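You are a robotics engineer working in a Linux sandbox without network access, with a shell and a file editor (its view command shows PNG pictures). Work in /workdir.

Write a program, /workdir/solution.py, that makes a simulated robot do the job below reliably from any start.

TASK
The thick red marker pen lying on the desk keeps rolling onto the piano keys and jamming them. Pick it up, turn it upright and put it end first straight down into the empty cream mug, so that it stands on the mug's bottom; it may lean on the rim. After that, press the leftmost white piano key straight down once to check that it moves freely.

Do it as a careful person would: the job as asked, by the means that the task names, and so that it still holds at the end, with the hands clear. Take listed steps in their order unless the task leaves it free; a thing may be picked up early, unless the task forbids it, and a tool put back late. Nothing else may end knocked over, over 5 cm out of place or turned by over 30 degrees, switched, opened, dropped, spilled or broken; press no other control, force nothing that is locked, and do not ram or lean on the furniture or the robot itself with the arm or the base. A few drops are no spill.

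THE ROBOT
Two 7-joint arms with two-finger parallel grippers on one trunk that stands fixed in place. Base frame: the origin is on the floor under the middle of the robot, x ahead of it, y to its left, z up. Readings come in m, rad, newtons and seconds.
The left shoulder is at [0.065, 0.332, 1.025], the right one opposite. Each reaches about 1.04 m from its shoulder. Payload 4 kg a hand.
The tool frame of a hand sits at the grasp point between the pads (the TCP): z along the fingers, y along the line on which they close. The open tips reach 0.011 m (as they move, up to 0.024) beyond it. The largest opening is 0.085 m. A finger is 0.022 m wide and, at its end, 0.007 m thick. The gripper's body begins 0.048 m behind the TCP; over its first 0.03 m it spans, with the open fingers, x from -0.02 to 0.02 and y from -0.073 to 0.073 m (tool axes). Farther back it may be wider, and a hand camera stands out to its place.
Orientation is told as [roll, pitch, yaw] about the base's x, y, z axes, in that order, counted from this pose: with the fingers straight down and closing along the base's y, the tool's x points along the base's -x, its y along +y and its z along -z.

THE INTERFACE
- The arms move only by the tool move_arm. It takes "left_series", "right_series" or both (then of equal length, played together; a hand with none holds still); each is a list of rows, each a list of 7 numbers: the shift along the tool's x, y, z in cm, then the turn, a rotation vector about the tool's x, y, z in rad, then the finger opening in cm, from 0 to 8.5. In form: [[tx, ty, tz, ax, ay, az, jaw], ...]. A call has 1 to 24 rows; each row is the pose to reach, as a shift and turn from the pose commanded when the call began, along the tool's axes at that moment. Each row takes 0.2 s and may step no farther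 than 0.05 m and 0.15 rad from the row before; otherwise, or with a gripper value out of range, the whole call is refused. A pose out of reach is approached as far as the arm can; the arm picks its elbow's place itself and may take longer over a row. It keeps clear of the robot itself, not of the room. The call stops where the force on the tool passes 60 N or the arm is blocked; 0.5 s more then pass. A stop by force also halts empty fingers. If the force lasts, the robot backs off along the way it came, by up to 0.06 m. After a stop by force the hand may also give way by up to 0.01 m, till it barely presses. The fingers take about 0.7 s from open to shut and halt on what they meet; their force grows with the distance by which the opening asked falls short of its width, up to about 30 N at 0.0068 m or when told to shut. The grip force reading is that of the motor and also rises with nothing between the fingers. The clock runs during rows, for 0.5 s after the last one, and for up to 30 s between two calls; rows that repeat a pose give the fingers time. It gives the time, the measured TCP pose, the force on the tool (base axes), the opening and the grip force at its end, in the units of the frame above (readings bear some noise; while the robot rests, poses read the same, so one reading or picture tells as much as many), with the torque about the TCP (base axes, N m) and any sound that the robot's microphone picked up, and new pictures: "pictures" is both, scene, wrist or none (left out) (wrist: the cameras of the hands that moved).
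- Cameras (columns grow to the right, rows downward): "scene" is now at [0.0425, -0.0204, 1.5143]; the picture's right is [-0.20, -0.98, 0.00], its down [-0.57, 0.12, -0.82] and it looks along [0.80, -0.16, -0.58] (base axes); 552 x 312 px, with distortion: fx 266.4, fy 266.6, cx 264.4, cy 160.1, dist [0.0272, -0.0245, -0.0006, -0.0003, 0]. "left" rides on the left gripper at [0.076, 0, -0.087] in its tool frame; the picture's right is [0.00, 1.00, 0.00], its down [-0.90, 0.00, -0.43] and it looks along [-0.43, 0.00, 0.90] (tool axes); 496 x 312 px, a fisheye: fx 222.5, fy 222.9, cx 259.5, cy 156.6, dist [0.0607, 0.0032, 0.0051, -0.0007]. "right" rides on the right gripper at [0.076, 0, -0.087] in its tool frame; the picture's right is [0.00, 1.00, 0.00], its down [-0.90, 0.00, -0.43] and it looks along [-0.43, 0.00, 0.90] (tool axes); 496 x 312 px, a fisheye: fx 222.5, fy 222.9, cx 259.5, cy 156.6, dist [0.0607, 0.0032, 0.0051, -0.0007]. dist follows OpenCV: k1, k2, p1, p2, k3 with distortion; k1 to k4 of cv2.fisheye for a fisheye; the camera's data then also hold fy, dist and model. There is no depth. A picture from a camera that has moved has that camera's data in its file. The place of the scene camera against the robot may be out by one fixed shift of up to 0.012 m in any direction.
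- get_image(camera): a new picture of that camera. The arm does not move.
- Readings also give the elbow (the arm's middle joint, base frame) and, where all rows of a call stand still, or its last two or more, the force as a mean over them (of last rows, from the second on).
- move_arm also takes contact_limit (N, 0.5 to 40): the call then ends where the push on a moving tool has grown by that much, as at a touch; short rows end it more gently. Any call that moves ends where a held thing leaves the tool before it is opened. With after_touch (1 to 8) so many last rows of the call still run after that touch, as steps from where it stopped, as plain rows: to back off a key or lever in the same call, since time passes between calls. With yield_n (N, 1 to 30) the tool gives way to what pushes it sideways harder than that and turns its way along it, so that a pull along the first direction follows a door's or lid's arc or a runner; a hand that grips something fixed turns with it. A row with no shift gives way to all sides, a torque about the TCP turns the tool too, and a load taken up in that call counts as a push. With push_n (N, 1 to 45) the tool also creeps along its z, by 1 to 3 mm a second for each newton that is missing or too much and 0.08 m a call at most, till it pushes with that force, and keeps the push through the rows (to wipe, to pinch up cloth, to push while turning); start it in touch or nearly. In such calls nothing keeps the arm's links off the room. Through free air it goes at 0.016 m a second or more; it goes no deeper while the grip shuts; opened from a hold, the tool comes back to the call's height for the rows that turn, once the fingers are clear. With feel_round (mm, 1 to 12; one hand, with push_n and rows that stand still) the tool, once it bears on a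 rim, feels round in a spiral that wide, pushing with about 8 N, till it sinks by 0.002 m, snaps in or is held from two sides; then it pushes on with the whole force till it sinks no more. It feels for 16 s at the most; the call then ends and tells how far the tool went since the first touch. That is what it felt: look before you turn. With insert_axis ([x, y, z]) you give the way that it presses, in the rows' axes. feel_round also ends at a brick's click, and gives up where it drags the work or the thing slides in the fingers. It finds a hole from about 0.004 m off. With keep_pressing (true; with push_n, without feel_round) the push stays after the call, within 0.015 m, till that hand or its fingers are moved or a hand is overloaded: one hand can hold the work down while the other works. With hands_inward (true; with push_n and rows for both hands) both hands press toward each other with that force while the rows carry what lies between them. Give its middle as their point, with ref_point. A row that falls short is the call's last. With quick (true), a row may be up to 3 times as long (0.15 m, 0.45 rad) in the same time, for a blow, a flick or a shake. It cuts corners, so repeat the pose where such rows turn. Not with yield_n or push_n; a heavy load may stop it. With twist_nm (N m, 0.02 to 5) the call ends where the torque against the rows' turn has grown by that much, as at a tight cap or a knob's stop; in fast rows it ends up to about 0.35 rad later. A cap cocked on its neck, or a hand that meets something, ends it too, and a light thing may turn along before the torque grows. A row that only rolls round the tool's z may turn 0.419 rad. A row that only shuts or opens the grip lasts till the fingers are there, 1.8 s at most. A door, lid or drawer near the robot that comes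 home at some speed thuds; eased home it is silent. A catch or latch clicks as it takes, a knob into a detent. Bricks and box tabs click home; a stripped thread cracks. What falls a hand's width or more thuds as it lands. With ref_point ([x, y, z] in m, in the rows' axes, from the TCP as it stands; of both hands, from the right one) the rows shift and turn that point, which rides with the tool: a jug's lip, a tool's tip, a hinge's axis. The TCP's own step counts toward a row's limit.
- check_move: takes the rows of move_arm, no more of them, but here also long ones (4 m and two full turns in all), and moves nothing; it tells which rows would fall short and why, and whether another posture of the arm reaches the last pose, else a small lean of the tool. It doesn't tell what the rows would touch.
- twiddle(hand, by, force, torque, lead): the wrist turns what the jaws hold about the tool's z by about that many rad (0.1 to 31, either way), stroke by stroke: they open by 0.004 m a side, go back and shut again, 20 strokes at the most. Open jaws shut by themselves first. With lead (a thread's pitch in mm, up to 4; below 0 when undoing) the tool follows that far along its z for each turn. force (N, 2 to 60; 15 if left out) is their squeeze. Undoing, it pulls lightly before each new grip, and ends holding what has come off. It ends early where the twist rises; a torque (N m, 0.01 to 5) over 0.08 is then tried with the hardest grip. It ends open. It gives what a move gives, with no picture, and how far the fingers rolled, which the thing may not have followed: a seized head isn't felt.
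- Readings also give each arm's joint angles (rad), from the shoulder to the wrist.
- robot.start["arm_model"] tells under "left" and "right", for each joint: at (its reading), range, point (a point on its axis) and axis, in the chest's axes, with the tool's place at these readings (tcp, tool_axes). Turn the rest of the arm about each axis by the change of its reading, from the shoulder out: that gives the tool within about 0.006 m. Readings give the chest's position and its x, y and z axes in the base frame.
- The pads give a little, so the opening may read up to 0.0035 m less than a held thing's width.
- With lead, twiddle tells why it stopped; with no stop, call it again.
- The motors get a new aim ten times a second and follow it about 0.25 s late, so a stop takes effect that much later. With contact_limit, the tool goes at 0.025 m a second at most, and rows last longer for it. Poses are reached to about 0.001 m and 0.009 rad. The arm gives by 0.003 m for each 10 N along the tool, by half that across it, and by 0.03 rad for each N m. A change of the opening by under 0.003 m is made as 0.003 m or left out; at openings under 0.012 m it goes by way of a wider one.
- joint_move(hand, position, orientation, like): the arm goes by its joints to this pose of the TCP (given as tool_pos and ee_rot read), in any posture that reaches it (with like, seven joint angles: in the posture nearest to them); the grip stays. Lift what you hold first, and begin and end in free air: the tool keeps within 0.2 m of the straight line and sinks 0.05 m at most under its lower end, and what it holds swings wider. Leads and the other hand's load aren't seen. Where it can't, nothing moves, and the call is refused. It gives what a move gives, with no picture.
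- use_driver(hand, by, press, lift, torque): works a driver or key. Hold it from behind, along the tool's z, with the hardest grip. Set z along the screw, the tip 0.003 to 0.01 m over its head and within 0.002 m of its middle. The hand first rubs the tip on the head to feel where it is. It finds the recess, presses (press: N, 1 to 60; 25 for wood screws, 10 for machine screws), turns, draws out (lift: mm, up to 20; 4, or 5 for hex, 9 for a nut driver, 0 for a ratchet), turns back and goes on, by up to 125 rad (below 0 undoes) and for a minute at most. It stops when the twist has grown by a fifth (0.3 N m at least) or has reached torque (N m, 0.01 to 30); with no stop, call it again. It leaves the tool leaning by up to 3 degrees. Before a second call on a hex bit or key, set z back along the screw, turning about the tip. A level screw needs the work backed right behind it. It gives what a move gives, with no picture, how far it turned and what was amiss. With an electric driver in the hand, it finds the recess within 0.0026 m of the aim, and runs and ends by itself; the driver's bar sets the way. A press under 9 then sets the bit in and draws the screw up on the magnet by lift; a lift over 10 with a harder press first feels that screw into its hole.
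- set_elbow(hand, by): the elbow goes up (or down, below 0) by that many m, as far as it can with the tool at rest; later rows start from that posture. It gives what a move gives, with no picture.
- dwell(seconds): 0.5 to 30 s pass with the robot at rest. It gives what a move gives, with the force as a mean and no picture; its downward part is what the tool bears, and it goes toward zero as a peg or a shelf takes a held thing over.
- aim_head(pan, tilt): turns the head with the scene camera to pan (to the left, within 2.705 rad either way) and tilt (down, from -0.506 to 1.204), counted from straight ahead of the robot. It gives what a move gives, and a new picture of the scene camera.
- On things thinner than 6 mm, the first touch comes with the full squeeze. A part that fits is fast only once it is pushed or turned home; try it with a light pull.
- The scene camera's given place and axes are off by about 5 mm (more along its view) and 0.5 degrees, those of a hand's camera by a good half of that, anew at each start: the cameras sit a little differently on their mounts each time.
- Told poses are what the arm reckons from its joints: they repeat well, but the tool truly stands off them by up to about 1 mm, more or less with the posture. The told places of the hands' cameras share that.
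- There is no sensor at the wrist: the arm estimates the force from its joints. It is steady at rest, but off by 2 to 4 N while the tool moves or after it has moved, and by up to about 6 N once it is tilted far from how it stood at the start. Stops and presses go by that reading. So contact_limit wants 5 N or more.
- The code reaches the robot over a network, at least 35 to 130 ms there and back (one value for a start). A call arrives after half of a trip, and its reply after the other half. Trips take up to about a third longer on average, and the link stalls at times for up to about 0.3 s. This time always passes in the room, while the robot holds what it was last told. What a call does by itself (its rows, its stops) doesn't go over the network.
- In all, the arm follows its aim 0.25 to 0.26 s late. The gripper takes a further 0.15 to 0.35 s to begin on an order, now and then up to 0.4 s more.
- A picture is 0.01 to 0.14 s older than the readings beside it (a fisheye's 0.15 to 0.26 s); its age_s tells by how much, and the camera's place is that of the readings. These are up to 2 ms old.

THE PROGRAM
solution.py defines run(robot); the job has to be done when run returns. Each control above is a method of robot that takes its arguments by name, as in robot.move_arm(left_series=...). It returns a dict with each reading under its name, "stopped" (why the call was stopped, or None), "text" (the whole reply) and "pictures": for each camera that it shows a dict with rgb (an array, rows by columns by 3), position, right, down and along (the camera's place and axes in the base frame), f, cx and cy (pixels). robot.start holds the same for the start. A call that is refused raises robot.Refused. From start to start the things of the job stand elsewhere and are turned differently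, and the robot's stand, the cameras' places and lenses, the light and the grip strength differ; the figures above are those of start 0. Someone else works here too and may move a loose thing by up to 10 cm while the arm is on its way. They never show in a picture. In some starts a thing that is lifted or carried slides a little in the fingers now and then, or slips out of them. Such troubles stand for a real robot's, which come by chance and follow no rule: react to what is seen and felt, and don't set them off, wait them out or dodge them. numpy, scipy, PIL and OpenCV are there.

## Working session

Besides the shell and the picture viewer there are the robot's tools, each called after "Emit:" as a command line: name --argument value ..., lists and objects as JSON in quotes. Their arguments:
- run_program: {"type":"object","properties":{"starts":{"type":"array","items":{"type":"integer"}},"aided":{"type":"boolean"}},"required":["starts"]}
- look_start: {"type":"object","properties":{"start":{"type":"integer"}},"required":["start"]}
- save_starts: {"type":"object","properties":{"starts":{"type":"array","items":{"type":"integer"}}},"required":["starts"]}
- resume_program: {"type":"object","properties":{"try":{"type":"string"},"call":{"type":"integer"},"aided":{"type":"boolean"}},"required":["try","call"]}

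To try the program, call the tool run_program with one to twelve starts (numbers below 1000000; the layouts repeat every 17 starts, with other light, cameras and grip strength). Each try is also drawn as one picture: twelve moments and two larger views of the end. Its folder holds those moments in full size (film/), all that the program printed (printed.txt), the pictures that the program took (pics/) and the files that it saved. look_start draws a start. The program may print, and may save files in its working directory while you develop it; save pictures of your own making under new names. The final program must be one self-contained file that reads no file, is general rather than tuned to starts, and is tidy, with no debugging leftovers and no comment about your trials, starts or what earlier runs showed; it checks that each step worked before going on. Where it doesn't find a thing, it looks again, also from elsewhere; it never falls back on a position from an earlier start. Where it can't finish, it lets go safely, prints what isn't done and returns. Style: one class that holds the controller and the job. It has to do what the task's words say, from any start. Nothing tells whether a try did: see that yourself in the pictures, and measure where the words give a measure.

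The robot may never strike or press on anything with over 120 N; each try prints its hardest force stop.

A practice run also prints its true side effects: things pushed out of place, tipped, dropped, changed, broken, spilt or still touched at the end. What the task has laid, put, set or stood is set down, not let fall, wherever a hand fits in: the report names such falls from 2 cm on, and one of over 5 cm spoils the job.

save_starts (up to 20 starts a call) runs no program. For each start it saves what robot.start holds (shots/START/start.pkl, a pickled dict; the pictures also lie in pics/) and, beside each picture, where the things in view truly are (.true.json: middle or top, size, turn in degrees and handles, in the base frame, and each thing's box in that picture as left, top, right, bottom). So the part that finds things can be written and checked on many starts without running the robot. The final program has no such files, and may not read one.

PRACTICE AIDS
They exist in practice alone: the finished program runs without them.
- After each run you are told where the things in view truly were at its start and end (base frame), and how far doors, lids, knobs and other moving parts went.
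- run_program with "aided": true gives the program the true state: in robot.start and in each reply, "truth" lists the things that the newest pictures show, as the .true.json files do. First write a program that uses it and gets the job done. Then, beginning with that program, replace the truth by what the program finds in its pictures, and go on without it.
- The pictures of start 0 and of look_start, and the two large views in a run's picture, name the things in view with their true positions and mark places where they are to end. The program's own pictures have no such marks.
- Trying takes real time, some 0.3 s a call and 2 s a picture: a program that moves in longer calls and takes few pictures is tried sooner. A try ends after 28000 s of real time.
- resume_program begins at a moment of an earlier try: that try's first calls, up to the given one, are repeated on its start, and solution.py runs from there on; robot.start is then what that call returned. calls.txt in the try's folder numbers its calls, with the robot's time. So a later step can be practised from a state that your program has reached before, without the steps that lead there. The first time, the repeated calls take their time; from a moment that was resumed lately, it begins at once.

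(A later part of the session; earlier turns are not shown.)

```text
truly, at the start (base frame, m): marker pen middle [0.642, 0.168, 0.939], turned -109.0 degrees; mug middle [0.792, 0.18, 0.977], turned -25.0 degrees; bottom c piano key middle [0.474, -0.082, 0.869], turned to -0.0 degrees (shut 0.0, open 4.0); bottom d piano key middle [0.474, -0.107, 0.869], turned to -0.0 degrees (shut 0.0, open 4.0); bottom e piano key middle [0.474, -0.133, 0.869], turned to -0.0 degrees (shut 0.0, open 4.0); bottom c sharp piano key middle [0.51, -0.093, 0.878], turned to -0.0 degrees (shut 0.0, open 4.0); bottom f piano key middle [0.473, -0.152, 0.869], turned to -0.0 degrees (shut 0.0, open 4.0); bottom d sharp piano key middle [0.51, -0.121, 0.878], turned to -0.0 degrees (shut 0.0, open 4.0); modulation wheel middle [0.498, -0.039, 0.874], turned to 0.0 degrees (shut 0.0, open 40.0); bottom g piano key middle [0.472, -0.177, 0.869], turned to -0.0 degrees (shut 0.0, open 4.0); bottom f sharp piano key middle [0.51, -0.163, 0.878], turned to -0.0 degrees (shut 0.0, open 4.0); pitch wheel middle [0.498, -0.004, 0.874], turned to 0.0 degrees (shut 0.0, open 40.0); bottom a piano key middle [0.472, -0.202, 0.869], turned to -0.0 degrees (shut 0.0, open 4.0); bottom g sharp piano key middle [0.51, -0.189, 0.878], turned to -0.0 degrees (shut 0.0, open 4.0); bottom b piano key middle [0.473, -0.227, 0.869], turned to -0.0 degrees (shut 0.0, open 4.0); bottom a sharp piano key middle [0.51, -0.216, 0.878], turned to -0.0 degrees (shut 0.0, open 4.0)
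truly, at the end (base frame, m): marker pen middle [0.782, 0.194, 1.004], turned -10.0 degrees; mug middle [0.792, 0.18, 0.977], turned -25.0 degrees; bottom c piano key middle [0.474, -0.082, 0.869], turned to -0.0 degrees (shut 0.0, open 4.0); low c sharp piano key middle [0.51, -0.258, 0.878], turned to -0.0 degrees (shut 0.0, open 4.0); low d sharp piano key middle [0.51, -0.285, 0.878], turned to -0.0 degrees (shut 0.0, open 4.0); bottom a sharp piano key middle [0.51, -0.216, 0.878], turned to -0.0 degrees (shut 0.0, open 4.0); low f sharp piano key middle [0.51, -0.327, 0.878], turned to -0.0 degrees (shut 0.0, open 4.0); low d piano key middle [0.474, -0.271, 0.869], turned to -0.0 degrees (shut 0.0, open 4.0); low c piano key middle [0.474, -0.246, 0.869], turned to -0.0 degrees (shut 0.0, open 4.0); low e piano key middle [0.474, -0.297, 0.869], turned to -0.0 degrees (shut 0.0, open 4.0); bottom b piano key middle [0.473, -0.227, 0.869], turned to -0.0 degrees (shut 0.0, open 4.0); bottom g sharp piano key middle [0.51, -0.189, 0.878], turned to -0.0 degrees (shut 0.0, open 4.0); low f piano key middle [0.473, -0.316, 0.869], turned to -0.0 degrees (shut 0.0, open 4.0); low g sharp piano key middle [0.51, -0.353, 0.878], turned to -0.0 degrees (shut 0.0, open 4.0); bottom a piano key middle [0.472, -0.202, 0.869], turned to -0.0 degrees (shut 0.0, open 4.0); low g piano key middle [0.472, -0.341, 0.869], turned to -0.0 degrees (shut 0.0, open 4.0)
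truly, parts that move: bottom c piano key turns from 0 (shut) to 4 (open) degrees: -0 at the start, -0 to 3.7 on the way, -0 at the end; bottom d piano key turns from 0 (shut) to 4 (open) degrees: -0 at the start, -0 to -0 on the way, -0 at the end; bottom e piano key turns from 0 (shut) to 4 (open) degrees: -0 at the start, -0 to -0 on the way, -0 at the end; bottom c sharp piano key turns from 0 (shut) to 4 (open) degrees: -0 at the start, -0 to -0 on the way, -0 at the end; bottom f piano key turns from 0 (shut) to 4 (open) degrees: -0 at the start, -0 to -0 on the way, -0 at the end; bottom d sharp piano key turns from 0 (shut) to 4 (open) degrees: -0 at the start, -0 to -0 on the way, -0 at the end; modulation wheel turns from 0 (shut) to 40 (open) degrees: 0 at the start, 0 to 0 on the way, 0 at the end; bottom g piano key turns from 0 (shut) to 4 (open) degrees: -0 at the start, -0 to -0 on the way, -0 at the end
Starting on the pen again: the pen has left the fingers.
Done: the pen is in the mug and the key moves.

start 1043: the program ran to its end; ended at 129 s after 64 calls; force stops 0; side effects: none; picture: runs/022_start1043/film.png
truly, at the start (base frame, m): marker pen middle [0.603, 0.102, 0.939], turned 62.0 degrees; mug middle [0.838, 0.101, 0.977], turned 25.0 degrees; bottom c piano key middle [0.524, -0.132, 0.869], turned to -0.0 degrees (shut 0.0, open 4.0); bottom d piano key middle [0.524, -0.157, 0.869], turned to -0.0 degrees (shut 0.0, open 4.0); bottom e piano key middle [0.524, -0.183, 0.869], turned to -0.0 degrees (shut 0.0, open 4.0); modulation wheel middle [0.548, -0.089, 0.874], turned to 0.0 degrees (shut 0.0, open 40.0); bottom f piano key middle [0.523, -0.202, 0.869], turned to -0.0 degrees (shut 0.0, open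 4.0); bottom c sharp piano key middle [0.56, -0.143, 0.878], turned to -0.0 degrees (shut 0.0, open 4.0); pitch wheel middle [0.548, -0.054, 0.874], turned to 0.0 degrees (shut 0.0, open 40.0); bottom d sharp piano key middle [0.56, -0.171, 0.878], turned to -0.0 degrees (shut 0.0, open 4.0); bottom g piano key middle [0.522, -0.227, 0.869], turned to -0.0 degrees (shut 0.0, open 4.0); bottom f sharp piano key middle [0.56, -0.213, 0.878], turned to -0.0 degrees (shut 0.0, open 4.0); bottom a piano key middle [0.522, -0.252, 0.869], turned to -0.0 degrees (shut 0.0, open 4.0); bottom g sharp piano key middle [0.56, -0.239, 0.878], turned to -0.0 degrees (shut 0.0, open 4.0); bottom b piano key middle [0.523, -0.277, 0.869], turned to -0.0 degrees (shut 0.0, open 4.0); bottom a sharp piano key middle [0.56, -0.266, 0.878], turned to -0.0 degrees (shut 0.0, open 4.0)
truly, at the end (base frame, m): marker pen middle [0.825, 0.091, 1.004], turned -23.0 degrees; mug middle [0.838, 0.101, 0.977], turned 25.0 degrees; bottom c piano key middle [0.524, -0.132, 0.869], turned to -0.0 degrees (shut 0.0, open 4.0); bottom a sharp piano key middle [0.56, -0.266, 0.878], turned to -0.0 degrees (shut 0.0, open 4.0); bottom b piano key middle [0.523, -0.277, 0.869], turned to -0.0 degrees (shut 0.0, open 4.0); bottom g sharp piano key middle [0.56, -0.239, 0.878], turned to -0.0 degrees (shut 0.0, open 4.0); bottom a piano key middle [0.522, -0.252, 0.869], turned to -0.0 degrees (shut 0.0, open 4.0); low c sharp piano key middle [0.56, -0.308, 0.878], turned to -0.0 degrees (shut 0.0, open 4.0); low c piano key middle [0.524, -0.296, 0.869], turned to -0.0 degrees (shut 0.0, open 4.0); bottom g piano key middle [0.522, -0.227, 0.869], turned to -0.0 degrees (shut 0.0, open 4.0);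 bottom f sharp piano key middle [0.56, -0.213, 0.878], turned to -0.0 degrees (shut 0.0, open 4.0); low d piano key middle [0.524, -0.321, 0.869], turned to -0.0 degrees (shut 0.0, open 4.0); low d sharp piano key middle [0.56, -0.335, 0.878], turned to -0.0 degrees (shut 0.0, open 4.0); bottom f piano key middle [0.523, -0.202, 0.869], turned to -0.0 degrees (shut 0.0, open 4.0); low e piano key middle [0.524, -0.347, 0.869], turned to -0.0 degrees (shut 0.0, open 4.0); bottom e piano key middle [0.524, -0.183, 0.869], turned to -0.0 degrees (shut 0.0, open 4.0)
truly, parts that move: bottom c piano key turns from 0 (shut) to 4 (open) degrees: -0 at the start, -0 to 3.7 on the way, -0 at the end; bottom d piano key turns from 0 (shut) to 4 (open) degrees: -0 at the start, -0 to -0 on the way, -0 at the end; bottom e piano key turns from 0 (shut) to 4 (open) degrees: -0 at the start, -0 to -0 on the way, -0 at the end; modulation wheel turns from 0 (shut) to 40 (open) degrees: 0 at the start, 0 to 0 on the way, 0 at the end; bottom f piano key turns from 0 (shut) to 4 (open) degrees: -0 at the start, -0 to -0 on the way, -0 at the end; bottom c sharp piano key turns from 0 (shut) to 4 (open) degrees: -0 at the start, -0 to -0 on the way, -0 at the end; pitch wheel turns from 0 (shut) to 40 (open) degrees: 0 at the start, 0 to 0 on the way, 0 at the end; bottom d sharp piano key turns from 0 (shut) to 4 (open) degrees: -0 at the start, -0 to -0 on the way, -0 at the end
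Done: the pen is in the mug and the key moves.

start 1044: the program ran to its end; ended at 134 s after 64 calls; force stops 0; side effects: none; picture: runs/022_start1044/film.png
truly, at the start (base frame, m): marker pen middle [0.583, 0.23, 0.939], turned 13.0 degrees; mug middle [0.87, 0.198, 0.977], turned 12.0 degrees; bottom c piano key middle [0.474, -0.032, 0.869], turned to -0.0 degrees (shut 0.0, open 4.0); bottom d piano key middle [0.474, -0.057, 0.869], turned to -0.0 degrees (shut 0.0, open 4.0); bottom e piano key middle [0.474, -0.083, 0.869], turned to -0.0 degrees (shut 0.0, open 4.0); bottom f piano key middle [0.473, -0.102, 0.869], turned to -0.0 degrees (shut 0.0, open 4.0); bottom c sharp piano key middle [0.51, -0.043, 0.878], turned to -0.0 degrees (shut 0.0, open 4.0); bottom d sharp piano key middle [0.51, -0.071, 0.878], turned to -0.0 degrees (shut 0.0, open 4.0); bottom g piano key middle [0.472, -0.127, 0.869], turned to -0.0 degrees (shut 0.0, open 4.0); modulation wheel middle [0.498, 0.011, 0.874], turned to 0.0 degrees (shut 0.0, open 40.0); bottom f sharp piano key middle [0.51, -0.113, 0.878], turned to -0.0 degrees (shut 0.0, open 4.0); bottom a piano key middle [0.472, -0.152, 0.869], turned to -0.0 degrees (shut 0.0, open 4.0); bottom g sharp piano key middle [0.51, -0.139, 0.878], turned to -0.0 degrees (shut 0.0, open 4.0); pitch wheel middle [0.498, 0.046, 0.874], turned to 0.0 degrees (shut 0.0, open 40.0); bottom b piano key middle [0.473, -0.177, 0.869], turned to -0.0 degrees (shut 0.0, open 4.0); bottom a sharp piano key middle [0.51, -0.166, 0.878], turned to -0.0 degrees (shut 0.0, open 4.0)
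truly, at the end (base frame, m): marker pen middle [0.851, 0.201, 1.004], turned -15.0 degrees; mug middle [0.87, 0.198, 0.977], turned 12.0 degrees; bottom c piano key middle [0.474, -0.032, 0.869], turned to -0.0 degrees (shut 0.0, open 4.0); low f sharp piano key middle [0.51, -0.277, 0.878], turned to -0.0 degrees (shut 0.0, open 4.0); low g sharp piano key middle [0.51, -0.303, 0.878], turned to -0.0 degrees (shut 0.0, open 4.0); low d sharp piano key middle [0.51, -0.235, 0.878], turned to -0.0 degrees (shut 0.0, open 4.0); low a sharp piano key middle [0.51, -0.33, 0.878], turned to -0.0 degrees (shut 0.0, open 4.0); low c sharp piano key middle [0.51, -0.208, 0.878], turned to -0.0 degrees (shut 0.0, open 4.0); low f piano key middle [0.473, -0.266, 0.869], turned to -0.0 degrees (shut 0.0, open 4.0); low g piano key middle [0.472, -0.291, 0.869], turned to -0.0 degrees (shut 0.0, open 4.0); low e piano key middle [0.474, -0.247, 0.869], turned to -0.0 degrees (shut 0.0, open 4.0); low a piano key middle [0.472, -0.316, 0.869], turned to -0.0 degrees (shut 0.0, open 4.0); low d piano key middle [0.474, -0.221, 0.869], turned to -0.0 degrees (shut 0.0, open 4.0); low b piano key middle [0.473, -0.341, 0.869], turned to -0.0 degrees (shut 0.0, open 4.0); low c piano key middle [0.474, -0.196, 0.869], turned to -0.0 degrees (shut 0.0, open 4.0); middle c sharp piano key middle [0.51, -0.372, 0.878], turned to -0.0 degrees (shut 0.0, open 4.0)
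truly, parts that move: bottom c piano key turns from 0 (shut) to 4 (open) degrees: -0 at the start, -0 to 3.7 on the way, -0 at the end; bottom d piano key turns from 0 (shut) to 4 (open) degrees: -0 at the start, -0 to -0 on the way, -0 at the end; bottom e piano key turns from 0 (shut) to 4 (open) degrees: -0 at the start, -0 to -0 on the way, -0 at the end; bottom f piano key turns from 0 (shut) to 4 (open) degrees: -0 at the start, -0 to -0 on the way, -0 at the end; bottom c sharp piano key turns from 0 (shut) to 4 (open) degrees: -0 at the start, -0 to -0 on the way, -0 at the end; bottom d sharp piano key turns from 0 (shut) to 4 (open) degrees: -0 at the start, -0 to -0 on the way, -0 at the end; bottom g piano key turns from 0 (shut) to 4 (open) degrees: -0 at the start, -0 to -0 on the way, -0 at the end; modulation wheel turns from 0 (shut) to 40 (open) degrees: 0 at the start, 0 to 0 on the way, 0 at the end
Done: the pen is in the mug and the key moves.

start 1047: the program ran to its end; ended at 135 s after 63 calls; force stops 0; side effects: none; picture: runs/022_start1047/film.png
truly, at the start (base frame, m): marker pen middle [0.649, 0.189, 0.939], turned -175.0 degrees; mug middle [0.795, 0.191, 0.977], turned -121.0 degrees; bottom c piano key middle [0.524, -0.032, 0.869], turned to -0.0 degrees (shut 0.0, open 4.0); bottom e piano key middle [0.524, -0.083, 0.869], turned to -0.0 degrees (shut 0.0, open 4.0); bottom d piano key middle [0.524, -0.057, 0.869], turned to -0.0 degrees (shut 0.0, open 4.0); bottom f piano key middle [0.523, -0.102, 0.869], turned to -0.0 degrees (shut 0.0, open 4.0); bottom g piano key middle [0.522, -0.127, 0.869], turned to -0.0 degrees (shut 0.0, open 4.0); bottom a piano key middle [0.522, -0.152,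 0.869], turned to -0.0 degrees (shut 0.0, open 4.0); bottom d sharp piano key middle [0.56, -0.071, 0.878], turned to -0.0 degrees (shut 0.0, open 4.0); bottom c sharp piano key middle [0.56, -0.043, 0.878], turned to -0.0 degrees (shut 0.0, open 4.0); bottom f sharp piano key middle [0.56, -0.113, 0.878], turned to -0.0 degrees (shut 0.0, open 4.0); bottom g sharp piano key middle [0.56, -0.139, 0.878], turned to -0.0 degrees (shut 0.0, open 4.0); bottom b piano key middle [0.523, -0.177, 0.869], turned to -0.0 degrees (shut 0.0, open 4.0); modulation wheel middle [0.548, 0.011, 0.874], turned to 0.0 degrees (shut 0.0, open 40.0); bottom a sharp piano key middle [0.56, -0.166, 0.878], turned to -0.0 degrees (shut 0.0, open 4.0); low c piano key middle [0.524, -0.196, 0.869], turned to -0.0 degrees (shut 0.0, open 4.0)
truly, at the end (base frame, m): marker pen middle [0.805, 0.204, 1.004], turned -9.0 degrees; mug middle [0.795, 0.191, 0.977], turned -121.0 degrees; bottom c piano key middle [0.524, -0.032, 0.869], turned to -0.0 degrees (shut 0.0, open 4.0); low f sharp piano key middle [0.56, -0.277, 0.878], turned to -0.0 degrees (shut 0.0, open 4.0); low f piano key middle [0.523, -0.266, 0.869], turned to -0.0 degrees (shut 0.0, open 4.0); low g sharp piano key middle [0.56, -0.303, 0.878], turned to -0.0 degrees (shut 0.0, open 4.0); low g piano key middle [0.522, -0.291, 0.869], turned to -0.0 degrees (shut 0.0, open 4.0); low d sharp piano key middle [0.56, -0.235, 0.878], turned to -0.0 degrees (shut 0.0, open 4.0); low e piano key middle [0.524, -0.247, 0.869], turned to -0.0 degrees (shut 0.0, open 4.0); low a piano key middle [0.522, -0.316, 0.869], turned to -0.0 degrees (shut 0.0, open 4.0); low a sharp piano key middle [0.56, -0.33, 0.878], turned to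 -0.0 degrees (shut 0.0, open 4.0); low d piano key middle [0.524, -0.221, 0.869], turned to -0.0 degrees (shut 0.0, open 4.0); low c sharp piano key middle [0.56, -0.208, 0.878], turned to -0.0 degrees (shut 0.0, open 4.0); low b piano key middle [0.523, -0.341, 0.869], turned to -0.0 degrees (shut 0.0, open 4.0); low c piano key middle [0.524, -0.196, 0.869], turned to -0.0 degrees (shut 0.0, open 4.0); middle c piano key middle [0.524, -0.36, 0.869], turned to -0.0 degrees (shut 0.0, open 4.0)
truly, parts that move: bottom c piano key turns from 0 (shut) to 4 (open) degrees: -0 at the start, -0 to 3.7 on the way, -0 at the end; bottom e piano key turns from 0 (shut) to 4 (open) degrees: -0 at the start, -0 to -0 on the way, -0 at the end; bottom d piano key turns from 0 (shut) to 4 (open) degrees: -0 at the start, -0 to -0 on the way, -0 at the end; bottom f piano key turns from 0 (shut) to 4 (open) degrees: -0 at the start, -0 to -0 on the way, -0 at the end; bottom g piano key turns from 0 (shut) to 4 (open) degrees: -0 at the start, -0 to -0 on the way, -0 at the end; bottom a piano key turns from 0 (shut) to 4 (open) degrees: -0 at the start, -0 to -0 on the way, -0 at the end; bottom d sharp piano key turns from 0 (shut) to 4 (open) degrees: -0 at the start, -0 to -0 on the way, -0 at the end; bottom c sharp piano key turns from 0 (shut) to 4 (open) degrees: -0 at the start, -0 to -0 on the way, -0 at the end
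Done: the pen is in the mug and the key moves.

start 1051: the program ran to its end; ended at 131 s after 60 calls; force stops 0; side effects: none; picture: runs/022_start1051/film.png
truly, at the start (base frame, m): marker pen middle [0.669, 0.171, 0.939], turned 161.0 degrees; mug middle [0.785, 0.044, 0.977], turned -178.0 degrees; bottom c piano key middle [0.574, -0.132, 0.869], turned to -0.0 degrees (shut 0.0, open 4.0); bottom d piano key middle [0.574, -0.157, 0.869], turned to -0.0 degrees (shut 0.0, open 4.0); bottom e piano key middle [0.574, -0.183, 0.869], turned to -0.0 degrees (shut 0.0, open 4.0); bottom f piano key middle [0.573, -0.202, 0.869], turned to -0.0 degrees (shut 0.0, open 4.0); bottom g piano key middle [0.572, -0.227, 0.869], turned to -0.0 degrees (shut 0.0, open 4.0); bottom a piano key middle [0.572, -0.252, 0.869], turned to -0.0 degrees (shut 0.0, open 4.0); modulation wheel middle [0.598, -0.089, 0.874], turned to 0.0 degrees (shut 0.0, open 40.0); bottom c sharp piano key middle [0.61, -0.143, 0.878], turned to -0.0 degrees (shut 0.0, open 4.0); bottom d sharp piano key middle [0.61, -0.171, 0.878], turned to -0.0 degrees (shut 0.0, open 4.0); bottom f sharp piano key middle [0.61, -0.213, 0.878], turned to -0.0 degrees (shut 0.0, open 4.0); bottom b piano key middle [0.573, -0.277, 0.869], turned to -0.0 degrees (shut 0.0, open 4.0); pitch wheel middle [0.598, -0.054, 0.874], turned to 0.0 degrees (shut 0.0, open 40.0); bottom g sharp piano key middle [0.61, -0.239, 0.878], turned to -0.0 degrees (shut 0.0, open 4.0); low c piano key middle [0.574, -0.296, 0.869], turned to -0.0 degrees (shut 0.0, open 4.0)
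truly, at the end (base frame, m): marker pen middle [0.813, 0.049, 1.004], turned -18.0 degrees; mug middle [0.785, 0.044, 0.977], turned -178.0 degrees; bottom c piano key middle [0.574, -0.132, 0.869], turned to -0.0 degrees (shut 0.0, open 4.0); bottom b piano key middle [0.573, -0.277, 0.869], turned to -0.0 degrees (shut 0.0, open 4.0); bottom a piano key middle [0.572, -0.252, 0.869], turned to -0.0 degrees (shut 0.0, open 4.0); low c piano key middle [0.574, -0.296, 0.869], turned to -0.0 degrees (shut 0.0, open 4.0); bottom g piano key middle [0.572, -0.227, 0.869], turned to -0.0 degrees (shut 0.0, open 4.0); bottom a sharp piano key middle [0.61, -0.266, 0.878], turned to -0.0 degrees (shut 0.0, open 4.0); low d piano key middle [0.574, -0.321, 0.869], turned to -0.0 degrees (shut 0.0, open 4.0); bottom g sharp piano key middle [0.61, -0.239, 0.878], turned to -0.0 degrees (shut 0.0, open 4.0); low c sharp piano key middle [0.61, -0.308, 0.878], turned to -0.0 degrees (shut 0.0, open 4.0); bottom f piano key middle [0.573, -0.202, 0.869], turned to -0.0 degrees (shut 0.0, open 4.0); bottom f sharp piano key middle [0.61, -0.213, 0.878], turned to -0.0 degrees (shut 0.0, open 4.0); low e piano key middle [0.574, -0.347, 0.869], turned to -0.0 degrees (shut 0.0, open 4.0); low d sharp piano key middle [0.61, -0.335, 0.878], turned to -0.0 degrees (shut 0.0, open 4.0); bottom e piano key middle [0.574, -0.183, 0.869], turned to -0.0 degrees (shut 0.0, open 4.0)
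truly, parts that move: bottom c piano key turns from 0 (shut) to 4 (open) degrees: -0 at the start, -0 to 3.7 on the way, -0 at the end; bottom d piano key turns from 0 (shut) to 4 (open) degrees: -0 at the start, -0 to -0 on the way, -0 at the end; bottom e piano key turns from 0 (shut) to 4 (open) degrees: -0 at the start, -0 to -0 on the way, -0 at the end; bottom f piano key turns from 0 (shut) to 4 (open) degrees: -0 at the start, -0 to -0 on the way, -0 at the end; bottom g piano key turns from 0 (shut) to 4 (open) degrees: -0 at the start, -0 to -0 on the way, -0 at the end; bottom a piano key turns from 0 (shut) to 4 (open) degrees: -0 at the start, -0 to -0 on the way, -0 at the end; modulation wheel turns from 0 (shut) to 40 (open) degrees: 0 at the start, 0 to 0 on the way, 0 at the end; bottom c sharp piano key turns from 0 (shut) to 4 (open) degrees: -0 at the start, -0 to -0 on the way, -0 at the end
Done: the pen is in the mug and the key moves.

start 1052: the program ran to its end; ended at 135 s after 59 calls; force stops 0; side effects: none; picture: runs/022_start1052/film.png
truly, at the start (base frame, m): marker pen middle [0.851, 0.221, 0.939], turned -14.0 degrees; mug middle [0.808, 0.11, 0.977], turned -112.0 degrees; bottom c piano key middle [0.574, -0.082, 0.869], turned to -0.0 degrees (shut 0.0, open 4.0); bottom d piano key middle [0.574, -0.107, 0.869], turned to -0.0 degrees (shut 0.0, open 4.0); bottom e piano key middle [0.574, -0.133, 0.869], turned to -0.0 degrees (shut 0.0, open 4.0); bottom f piano key middle [0.573, -0.152, 0.869], turned to -0.0 degrees (shut 0.0, open 4.0); bottom g piano key middle [0.572, -0.177, 0.869], turned to -0.0 degrees (shut 0.0, open 4.0); bottom a piano key middle [0.572, -0.202, 0.869],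 turned to -0.0 degrees (shut 0.0, open 4.0); bottom d sharp piano key middle [0.61, -0.121, 0.878], turned to -0.0 degrees (shut 0.0, open 4.0); bottom c sharp piano key middle [0.61, -0.093, 0.878], turned to -0.0 degrees (shut 0.0, open 4.0); bottom b piano key middle [0.573, -0.227, 0.869], turned to -0.0 degrees (shut 0.0, open 4.0); bottom f sharp piano key middle [0.61, -0.163, 0.878], turned to -0.0 degrees (shut 0.0, open 4.0); modulation wheel middle [0.598, -0.039, 0.874], turned to 0.0 degrees (shut 0.0, open 40.0); bottom g sharp piano key middle [0.61, -0.189, 0.878], turned to -0.0 degrees (shut 0.0, open 4.0); low c piano key middle [0.574, -0.246, 0.869], turned to -0.0 degrees (shut 0.0, open 4.0); pitch wheel middle [0.598, -0.004, 0.874], turned to 0.0 degrees (shut 0.0, open 40.0)
truly, at the end (base frame, m): marker pen middle [0.821, 0.132, 1.004], turned -18.0 degrees; mug middle [0.808, 0.11, 0.977], turned -112.0 degrees; bottom c piano key middle [0.574, -0.082, 0.869], turned to -0.0 degrees (shut 0.0, open 4.0); low d piano key middle [0.574, -0.271, 0.869], turned to -0.0 degrees (shut 0.0, open 4.0); low c piano key middle [0.574, -0.246, 0.869], turned to -0.0 degrees (shut 0.0, open 4.0); low e piano key middle [0.574, -0.297, 0.869], turned to -0.0 degrees (shut 0.0, open 4.0); bottom b piano key middle [0.573, -0.227, 0.869], turned to -0.0 degrees (shut 0.0, open 4.0); low f piano key middle [0.573, -0.316, 0.869], turned to -0.0 degrees (shut 0.0, open 4.0); low c sharp piano key middle [0.61, -0.258, 0.878], turned to -0.0 degrees (shut 0.0, open 4.0); low d sharp piano key middle [0.61, -0.285, 0.878], turned to -0.0 degrees (shut 0.0, open 4.0); bottom a piano key middle [0.572, -0.202, 0.869], turned to -0.0 degrees (shut 0.0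, open 4.0); low g piano key middle [0.572, -0.341, 0.869], turned to -0.0 degrees (shut 0.0, open 4.0); bottom a sharp piano key middle [0.61, -0.216, 0.878], turned to -0.0 degrees (shut 0.0, open 4.0); low f sharp piano key middle [0.61, -0.327, 0.878], turned to -0.0 degrees (shut 0.0, open 4.0); bottom g piano key middle [0.572, -0.177, 0.869], turned to -0.0 degrees (shut 0.0, open 4.0); low a piano key middle [0.572, -0.366, 0.869], turned to -0.0 degrees (shut 0.0, open 4.0)
truly, parts that move: bottom c piano key turns from 0 (shut) to 4 (open) degrees: -0 at the start, -0 to 3.7 on the way, -0 at the end; bottom d piano key turns from 0 (shut) to 4 (open) degrees: -0 at the start, -0 to -0 on the way, -0 at the end; bottom e piano key turns from 0 (shut) to 4 (open) degrees: -0 at the start, -0 to -0 on the way, -0 at the end; bottom f piano key turns from 0 (shut) to 4 (open) degrees: -0 at the start, -0 to -0 on the way, -0 at the end; bottom g piano key turns from 0 (shut) to 4 (open) degrees: -0 at the start, -0 to -0 on the way, -0 at the end; bottom a piano key turns from 0 (shut) to 4 (open) degrees: -0 at the start, -0 to -0 on the way, -0 at the end; bottom d sharp piano key turns from 0 (shut) to 4 (open) degrees: -0 at the start, -0 to -0 on the way, -0 at the end; bottom c sharp piano key turns from 0 (shut) to 4 (open) degrees: -0 at the start, -0 to -0 on the way, -0 at the end
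Done: the pen is in the mug and the key moves.

start 1058: the program ran to its end; ended at 130 s after 60 calls; force stops 0; side effects: none; picture: runs/022_start1058/film.png
truly, at the start (base frame, m): marker pen middle [0.716, 0.104, 0.939], turned -72.0 degrees; mug middle [0.824, 0.164, 0.977], turned 85.0 degrees; bottom c piano key middle [0.524, -0.082, 0.869], turned to -0.0 degrees (shut 0.0, open 4.0); bottom e piano key middle [0.524, -0.133, 0.869], turned to -0.0 degrees (shut 0.0, open 4.0); bottom f piano key middle [0.523, -0.152, 0.869], turned to -0.0 degrees (shut 0.0, open 4.0); bottom d piano key middle [0.524, -0.107, 0.869], turned to -0.0 degrees (shut 0.0, open 4.0); bottom g piano key middle [0.522, -0.177, 0.869], turned to -0.0 degrees (shut 0.0, open 4.0); bottom a piano key middle [0.522, -0.202, 0.869], turned to -0.0 degrees (shut 0.0, open 4.0); bottom d sharp piano key middle [0.56, -0.121, 0.878], turned to -0.0 degrees (shut 0.0, open 4.0); bottom f sharp piano key middle [0.56, -0.163, 0.878], turned to -0.0 degrees (shut 0.0, open 4.0); bottom b piano key middle [0.523, -0.227, 0.869], turned to -0.0 degrees (shut 0.0, open 4.0); bottom c sharp piano key middle [0.56, -0.093, 0.878], turned to -0.0 degrees (shut 0.0, open 4.0); bottom g sharp piano key middle [0.56, -0.189, 0.878], turned to -0.0 degrees (shut 0.0, open 4.0); low c piano key middle [0.524, -0.246, 0.869], turned to -0.0 degrees (shut 0.0, open 4.0); modulation wheel middle [0.548, -0.039, 0.874], turned to 0.0 degrees (shut 0.0, open 40.0); bottom a sharp piano key middle [0.56, -0.216, 0.878], turned to -0.0 degrees (shut 0.0, open 4.0)
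truly, at the end (base frame, m): marker pen middle [0.827, 0.156, 1.004], turned -8.0 degrees; mug middle [0.824, 0.164, 0.977], turned 85.0 degrees; bottom c piano key middle [0.524, -0.082, 0.869], turned to -0.0 degrees (shut 0.0, open 4.0); low c sharp piano key middle [0.56, -0.258, 0.878], turned to -0.0 degrees (shut 0.0, open 4.0); low d sharp piano key middle [0.56, -0.285, 0.878], turned to -0.0 degrees (shut 0.0, open 4.0); low d piano key middle [0.524, -0.271, 0.869], turned to -0.0 degrees (shut 0.0, open 4.0); low c piano key middle [0.524, -0.246, 0.869], turned to -0.0 degrees (shut 0.0, open 4.0); low e piano key middle [0.524, -0.297, 0.869], turned to -0.0 degrees (shut 0.0, open 4.0); bottom b piano key middle [0.523, -0.227, 0.869], turned to -0.0 degrees (shut 0.0, open 4.0); low f piano key middle [0.523, -0.316, 0.869], turned to -0.0 degrees (shut 0.0, open 4.0); bottom a sharp piano key middle [0.56, -0.216, 0.878], turned to -0.0 degrees (shut 0.0, open 4.0); low f sharp piano key middle [0.56, -0.327, 0.878], turned to -0.0 degrees (shut 0.0, open 4.0); bottom a piano key middle [0.522, -0.202, 0.869], turned to -0.0 degrees (shut 0.0, open 4.0); low g piano key middle [0.522, -0.341, 0.869], turned to -0.0 degrees (shut 0.0, open 4.0); bottom g sharp piano key middle [0.56, -0.189, 0.878], turned to -0.0 degrees (shut 0.0, open 4.0); low g sharp piano key middle [0.56, -0.353, 0.878], turned to -0.0 degrees (shut 0.0, open 4.0)
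truly, parts that move: bottom c piano key turns from 0 (shut) to 4 (open) degrees: -0 at the start, -0 to 3.7 on the way, -0 at the end; bottom e piano key turns from 0 (shut) to 4 (open) degrees: -0 at the start, -0 to -0 on the way, -0 at the end; bottom f piano key turns from 0 (shut) to 4 (open) degrees: -0 at the start, -0 to -0 on the way, -0 at the end; bottom d piano key turns from 0 (shut) to 4 (open) degrees: -0 at the start, -0 to -0 on the way, -0 at the end; bottom g piano key turns from 0 (shut) to 4 (open) degrees: -0 at the start, -0 to -0 on the way, -0 at the end; bottom a piano key turns from 0 (shut) to 4 (open) degrees: -0 at the start, -0 to -0 on the way, -0 at the end; bottom d sharp piano key turns from 0 (shut) to 4 (open) degrees: -0 at the start, -0 to -0 on the way, -0 at the end; bottom f sharp piano key turns from 0 (shut) to 4 (open) degrees: -0 at the start, -0 to -0 on the way, -0 at the end
Done: the pen is in the mug and the key moves.
```

```bash
cd /workdir; diff solution.py dev/final.py && echo same; ls runs/022_start1037; cat runs/022_start1037/printed.txt; head -150 runs/022_start1037/calls.txt | cut -c1-220
```

```text
same
calls.txt
film
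film.png
pics
printed.txt
solution.py
Starting on the pen again: the pen does not go down into the mug.
Starting on the pen again: the pen does not go down into the mug.
Starting on the pen again: the pen does not go down into the mug.
Starting on the pen again: the pen does not go down into the mug.
Starting on the pen again: the pen does not go down into the mug.
Starting on the pen again: the pen does not go down into the mug.
Done: the pen is in the mug and the key moves.
1 8.3 s joint_move
2 13.3 s joint_move
3 14.4 s aim_head
4 14.4 s get_image
5 14.6 s get_image
6 14.6 s get_image
7 34.5 s joint_move
8 36.0 s move_arm
9 36.1 s get_image
10 37.3 s move_arm
11 37.3 s get_image
12 38.3 s move_arm
13 43.7 s move_arm
14 46.0 s move_arm
15 47.0 s move_arm
16 47.1 s get_image
17 48.0 s move_arm
18 50.0 s move_arm
19 51.9 s move_arm
20 51.9 s get_image
21 52.0 s get_image
22 58.1 s move_arm
23 62.7 s move_arm
24 67.0 s joint_move
25 67.0 s get_image
26 67.1 s get_image
27 73.5 s move_arm
28 73.6 s get_image
29 73.7 s get_image
30 76.8 s move_arm
31 82.2 s move_arm
32 83.3 s joint_move
33 83.4 s get_image
34 83.5 s get_image
35 89.6 s move_arm
36 90.7 s joint_move
37 90.8 s get_image
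38 90.9 s get_image
39 96.9 s move_arm
40 96.9 s get_image
41 97.0 s get_image
42 100.0 s move_arm
43 104.6 s move_arm
44 106.5 s joint_move
45 106.5 s get_image
46 106.6 s get_image
47 112.1 s move_arm
48 114.0 s joint_move
49 114.0 s get_image
50 114.1 s get_image
51 120.2 s move_arm
52 120.3 s get_image
53 120.4 s get_image
54 123.2 s move_arm
55 127.8 s move_arm
56 128.9 s joint_move
57 128.9 s get_image
58 129.0 s get_image
59 133.9 s joint_move
60 139.3 s move_arm
61 143.9 s move_arm
62 148.8 s move_arm
63 149.6 s move_arm
64 151.1 s move_arm
65 153.5 s move_arm
66 154.9 s move_arm
67 156.4 s move_arm
68 165.4 s joint_move
69 165.5 s get_image
70 167.4 s joint_move
71 167.5 s get_image
72 173.0 s joint_move
73 174.0 s aim_head
74 174.1 s get_image
75 174.2 s get_image
76 174.3 s get_image
77 185.2 s joint_move
78 186.6 s move_arm
79 186.7 s get_image
80 187.8 s move_arm
81 187.8 s get_image
82 188.8 s move_arm
83 194.2 s move_arm
84 196.3 s move_arm
85 197.4 s move_arm
86 197.5 s get_image
87 198.4 s move_arm
88 200.4 s move_arm
89 201.8 s move_arm
90 201.9 s get_image
91 201.9 s get_image
92 208.1 s move_arm
93 212.7 s move_arm
94 217.0 s joint_move
95 217.0 s get_image
96 217.1 s get_image
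97 224.1 s move_arm
98 224.1 s get_image
99 224.2 s get_image
100 228.0 s move_arm
101 233.2 s move_arm
102 234.6 s joint_move
103 234.6 s get_image
104 234.7 s get_image
105 241.4 s move_arm
106 242.6 s joint_move
107 242.6 s get_image
108 242.7 s get_image
109 249.0 s move_arm
110 249.0 s get_image
111 249.1 s get_image
112 252.0 s move_arm
113 256.6 s move_arm
114 257.7 s joint_move
115 257.8 s get_image
116 257.8 s get_image
117 263.2 s move_arm
118 264.3 s joint_move
119 264.4 s get_image
120 264.5 s get_image
121 270.5 s move_arm
122 270.6 s get_image
123 270.6 s get_image
124 273.6 s move_arm
125 278.1 s move_arm
126 279.4 s joint_move
127 279.5 s get_image
128 279.6 s get_image
129 284.4 s joint_move
130 289.9 s move_arm
131 294.5 s move_arm
132 299.8 s move_arm
133 300.6 s move_arm
134 302.2 s move_arm
135 304.6 s move_arm
136 305.9 s move_arm
137 307.3 s move_arm
138 316.1 s joint_move
139 316.1 s get_image
140 317.3 s joint_move
141 317.4 s get_image
142 321.4 s joint_move
143 323.5 s joint_move
144 324.7 s aim_head
145 324.8 s get_image
146 324.9 s get_image
147 325.0 s get_image
148 336.1 s joint_move
149 337.5 s move_arm
150 337.6 s get_image
```

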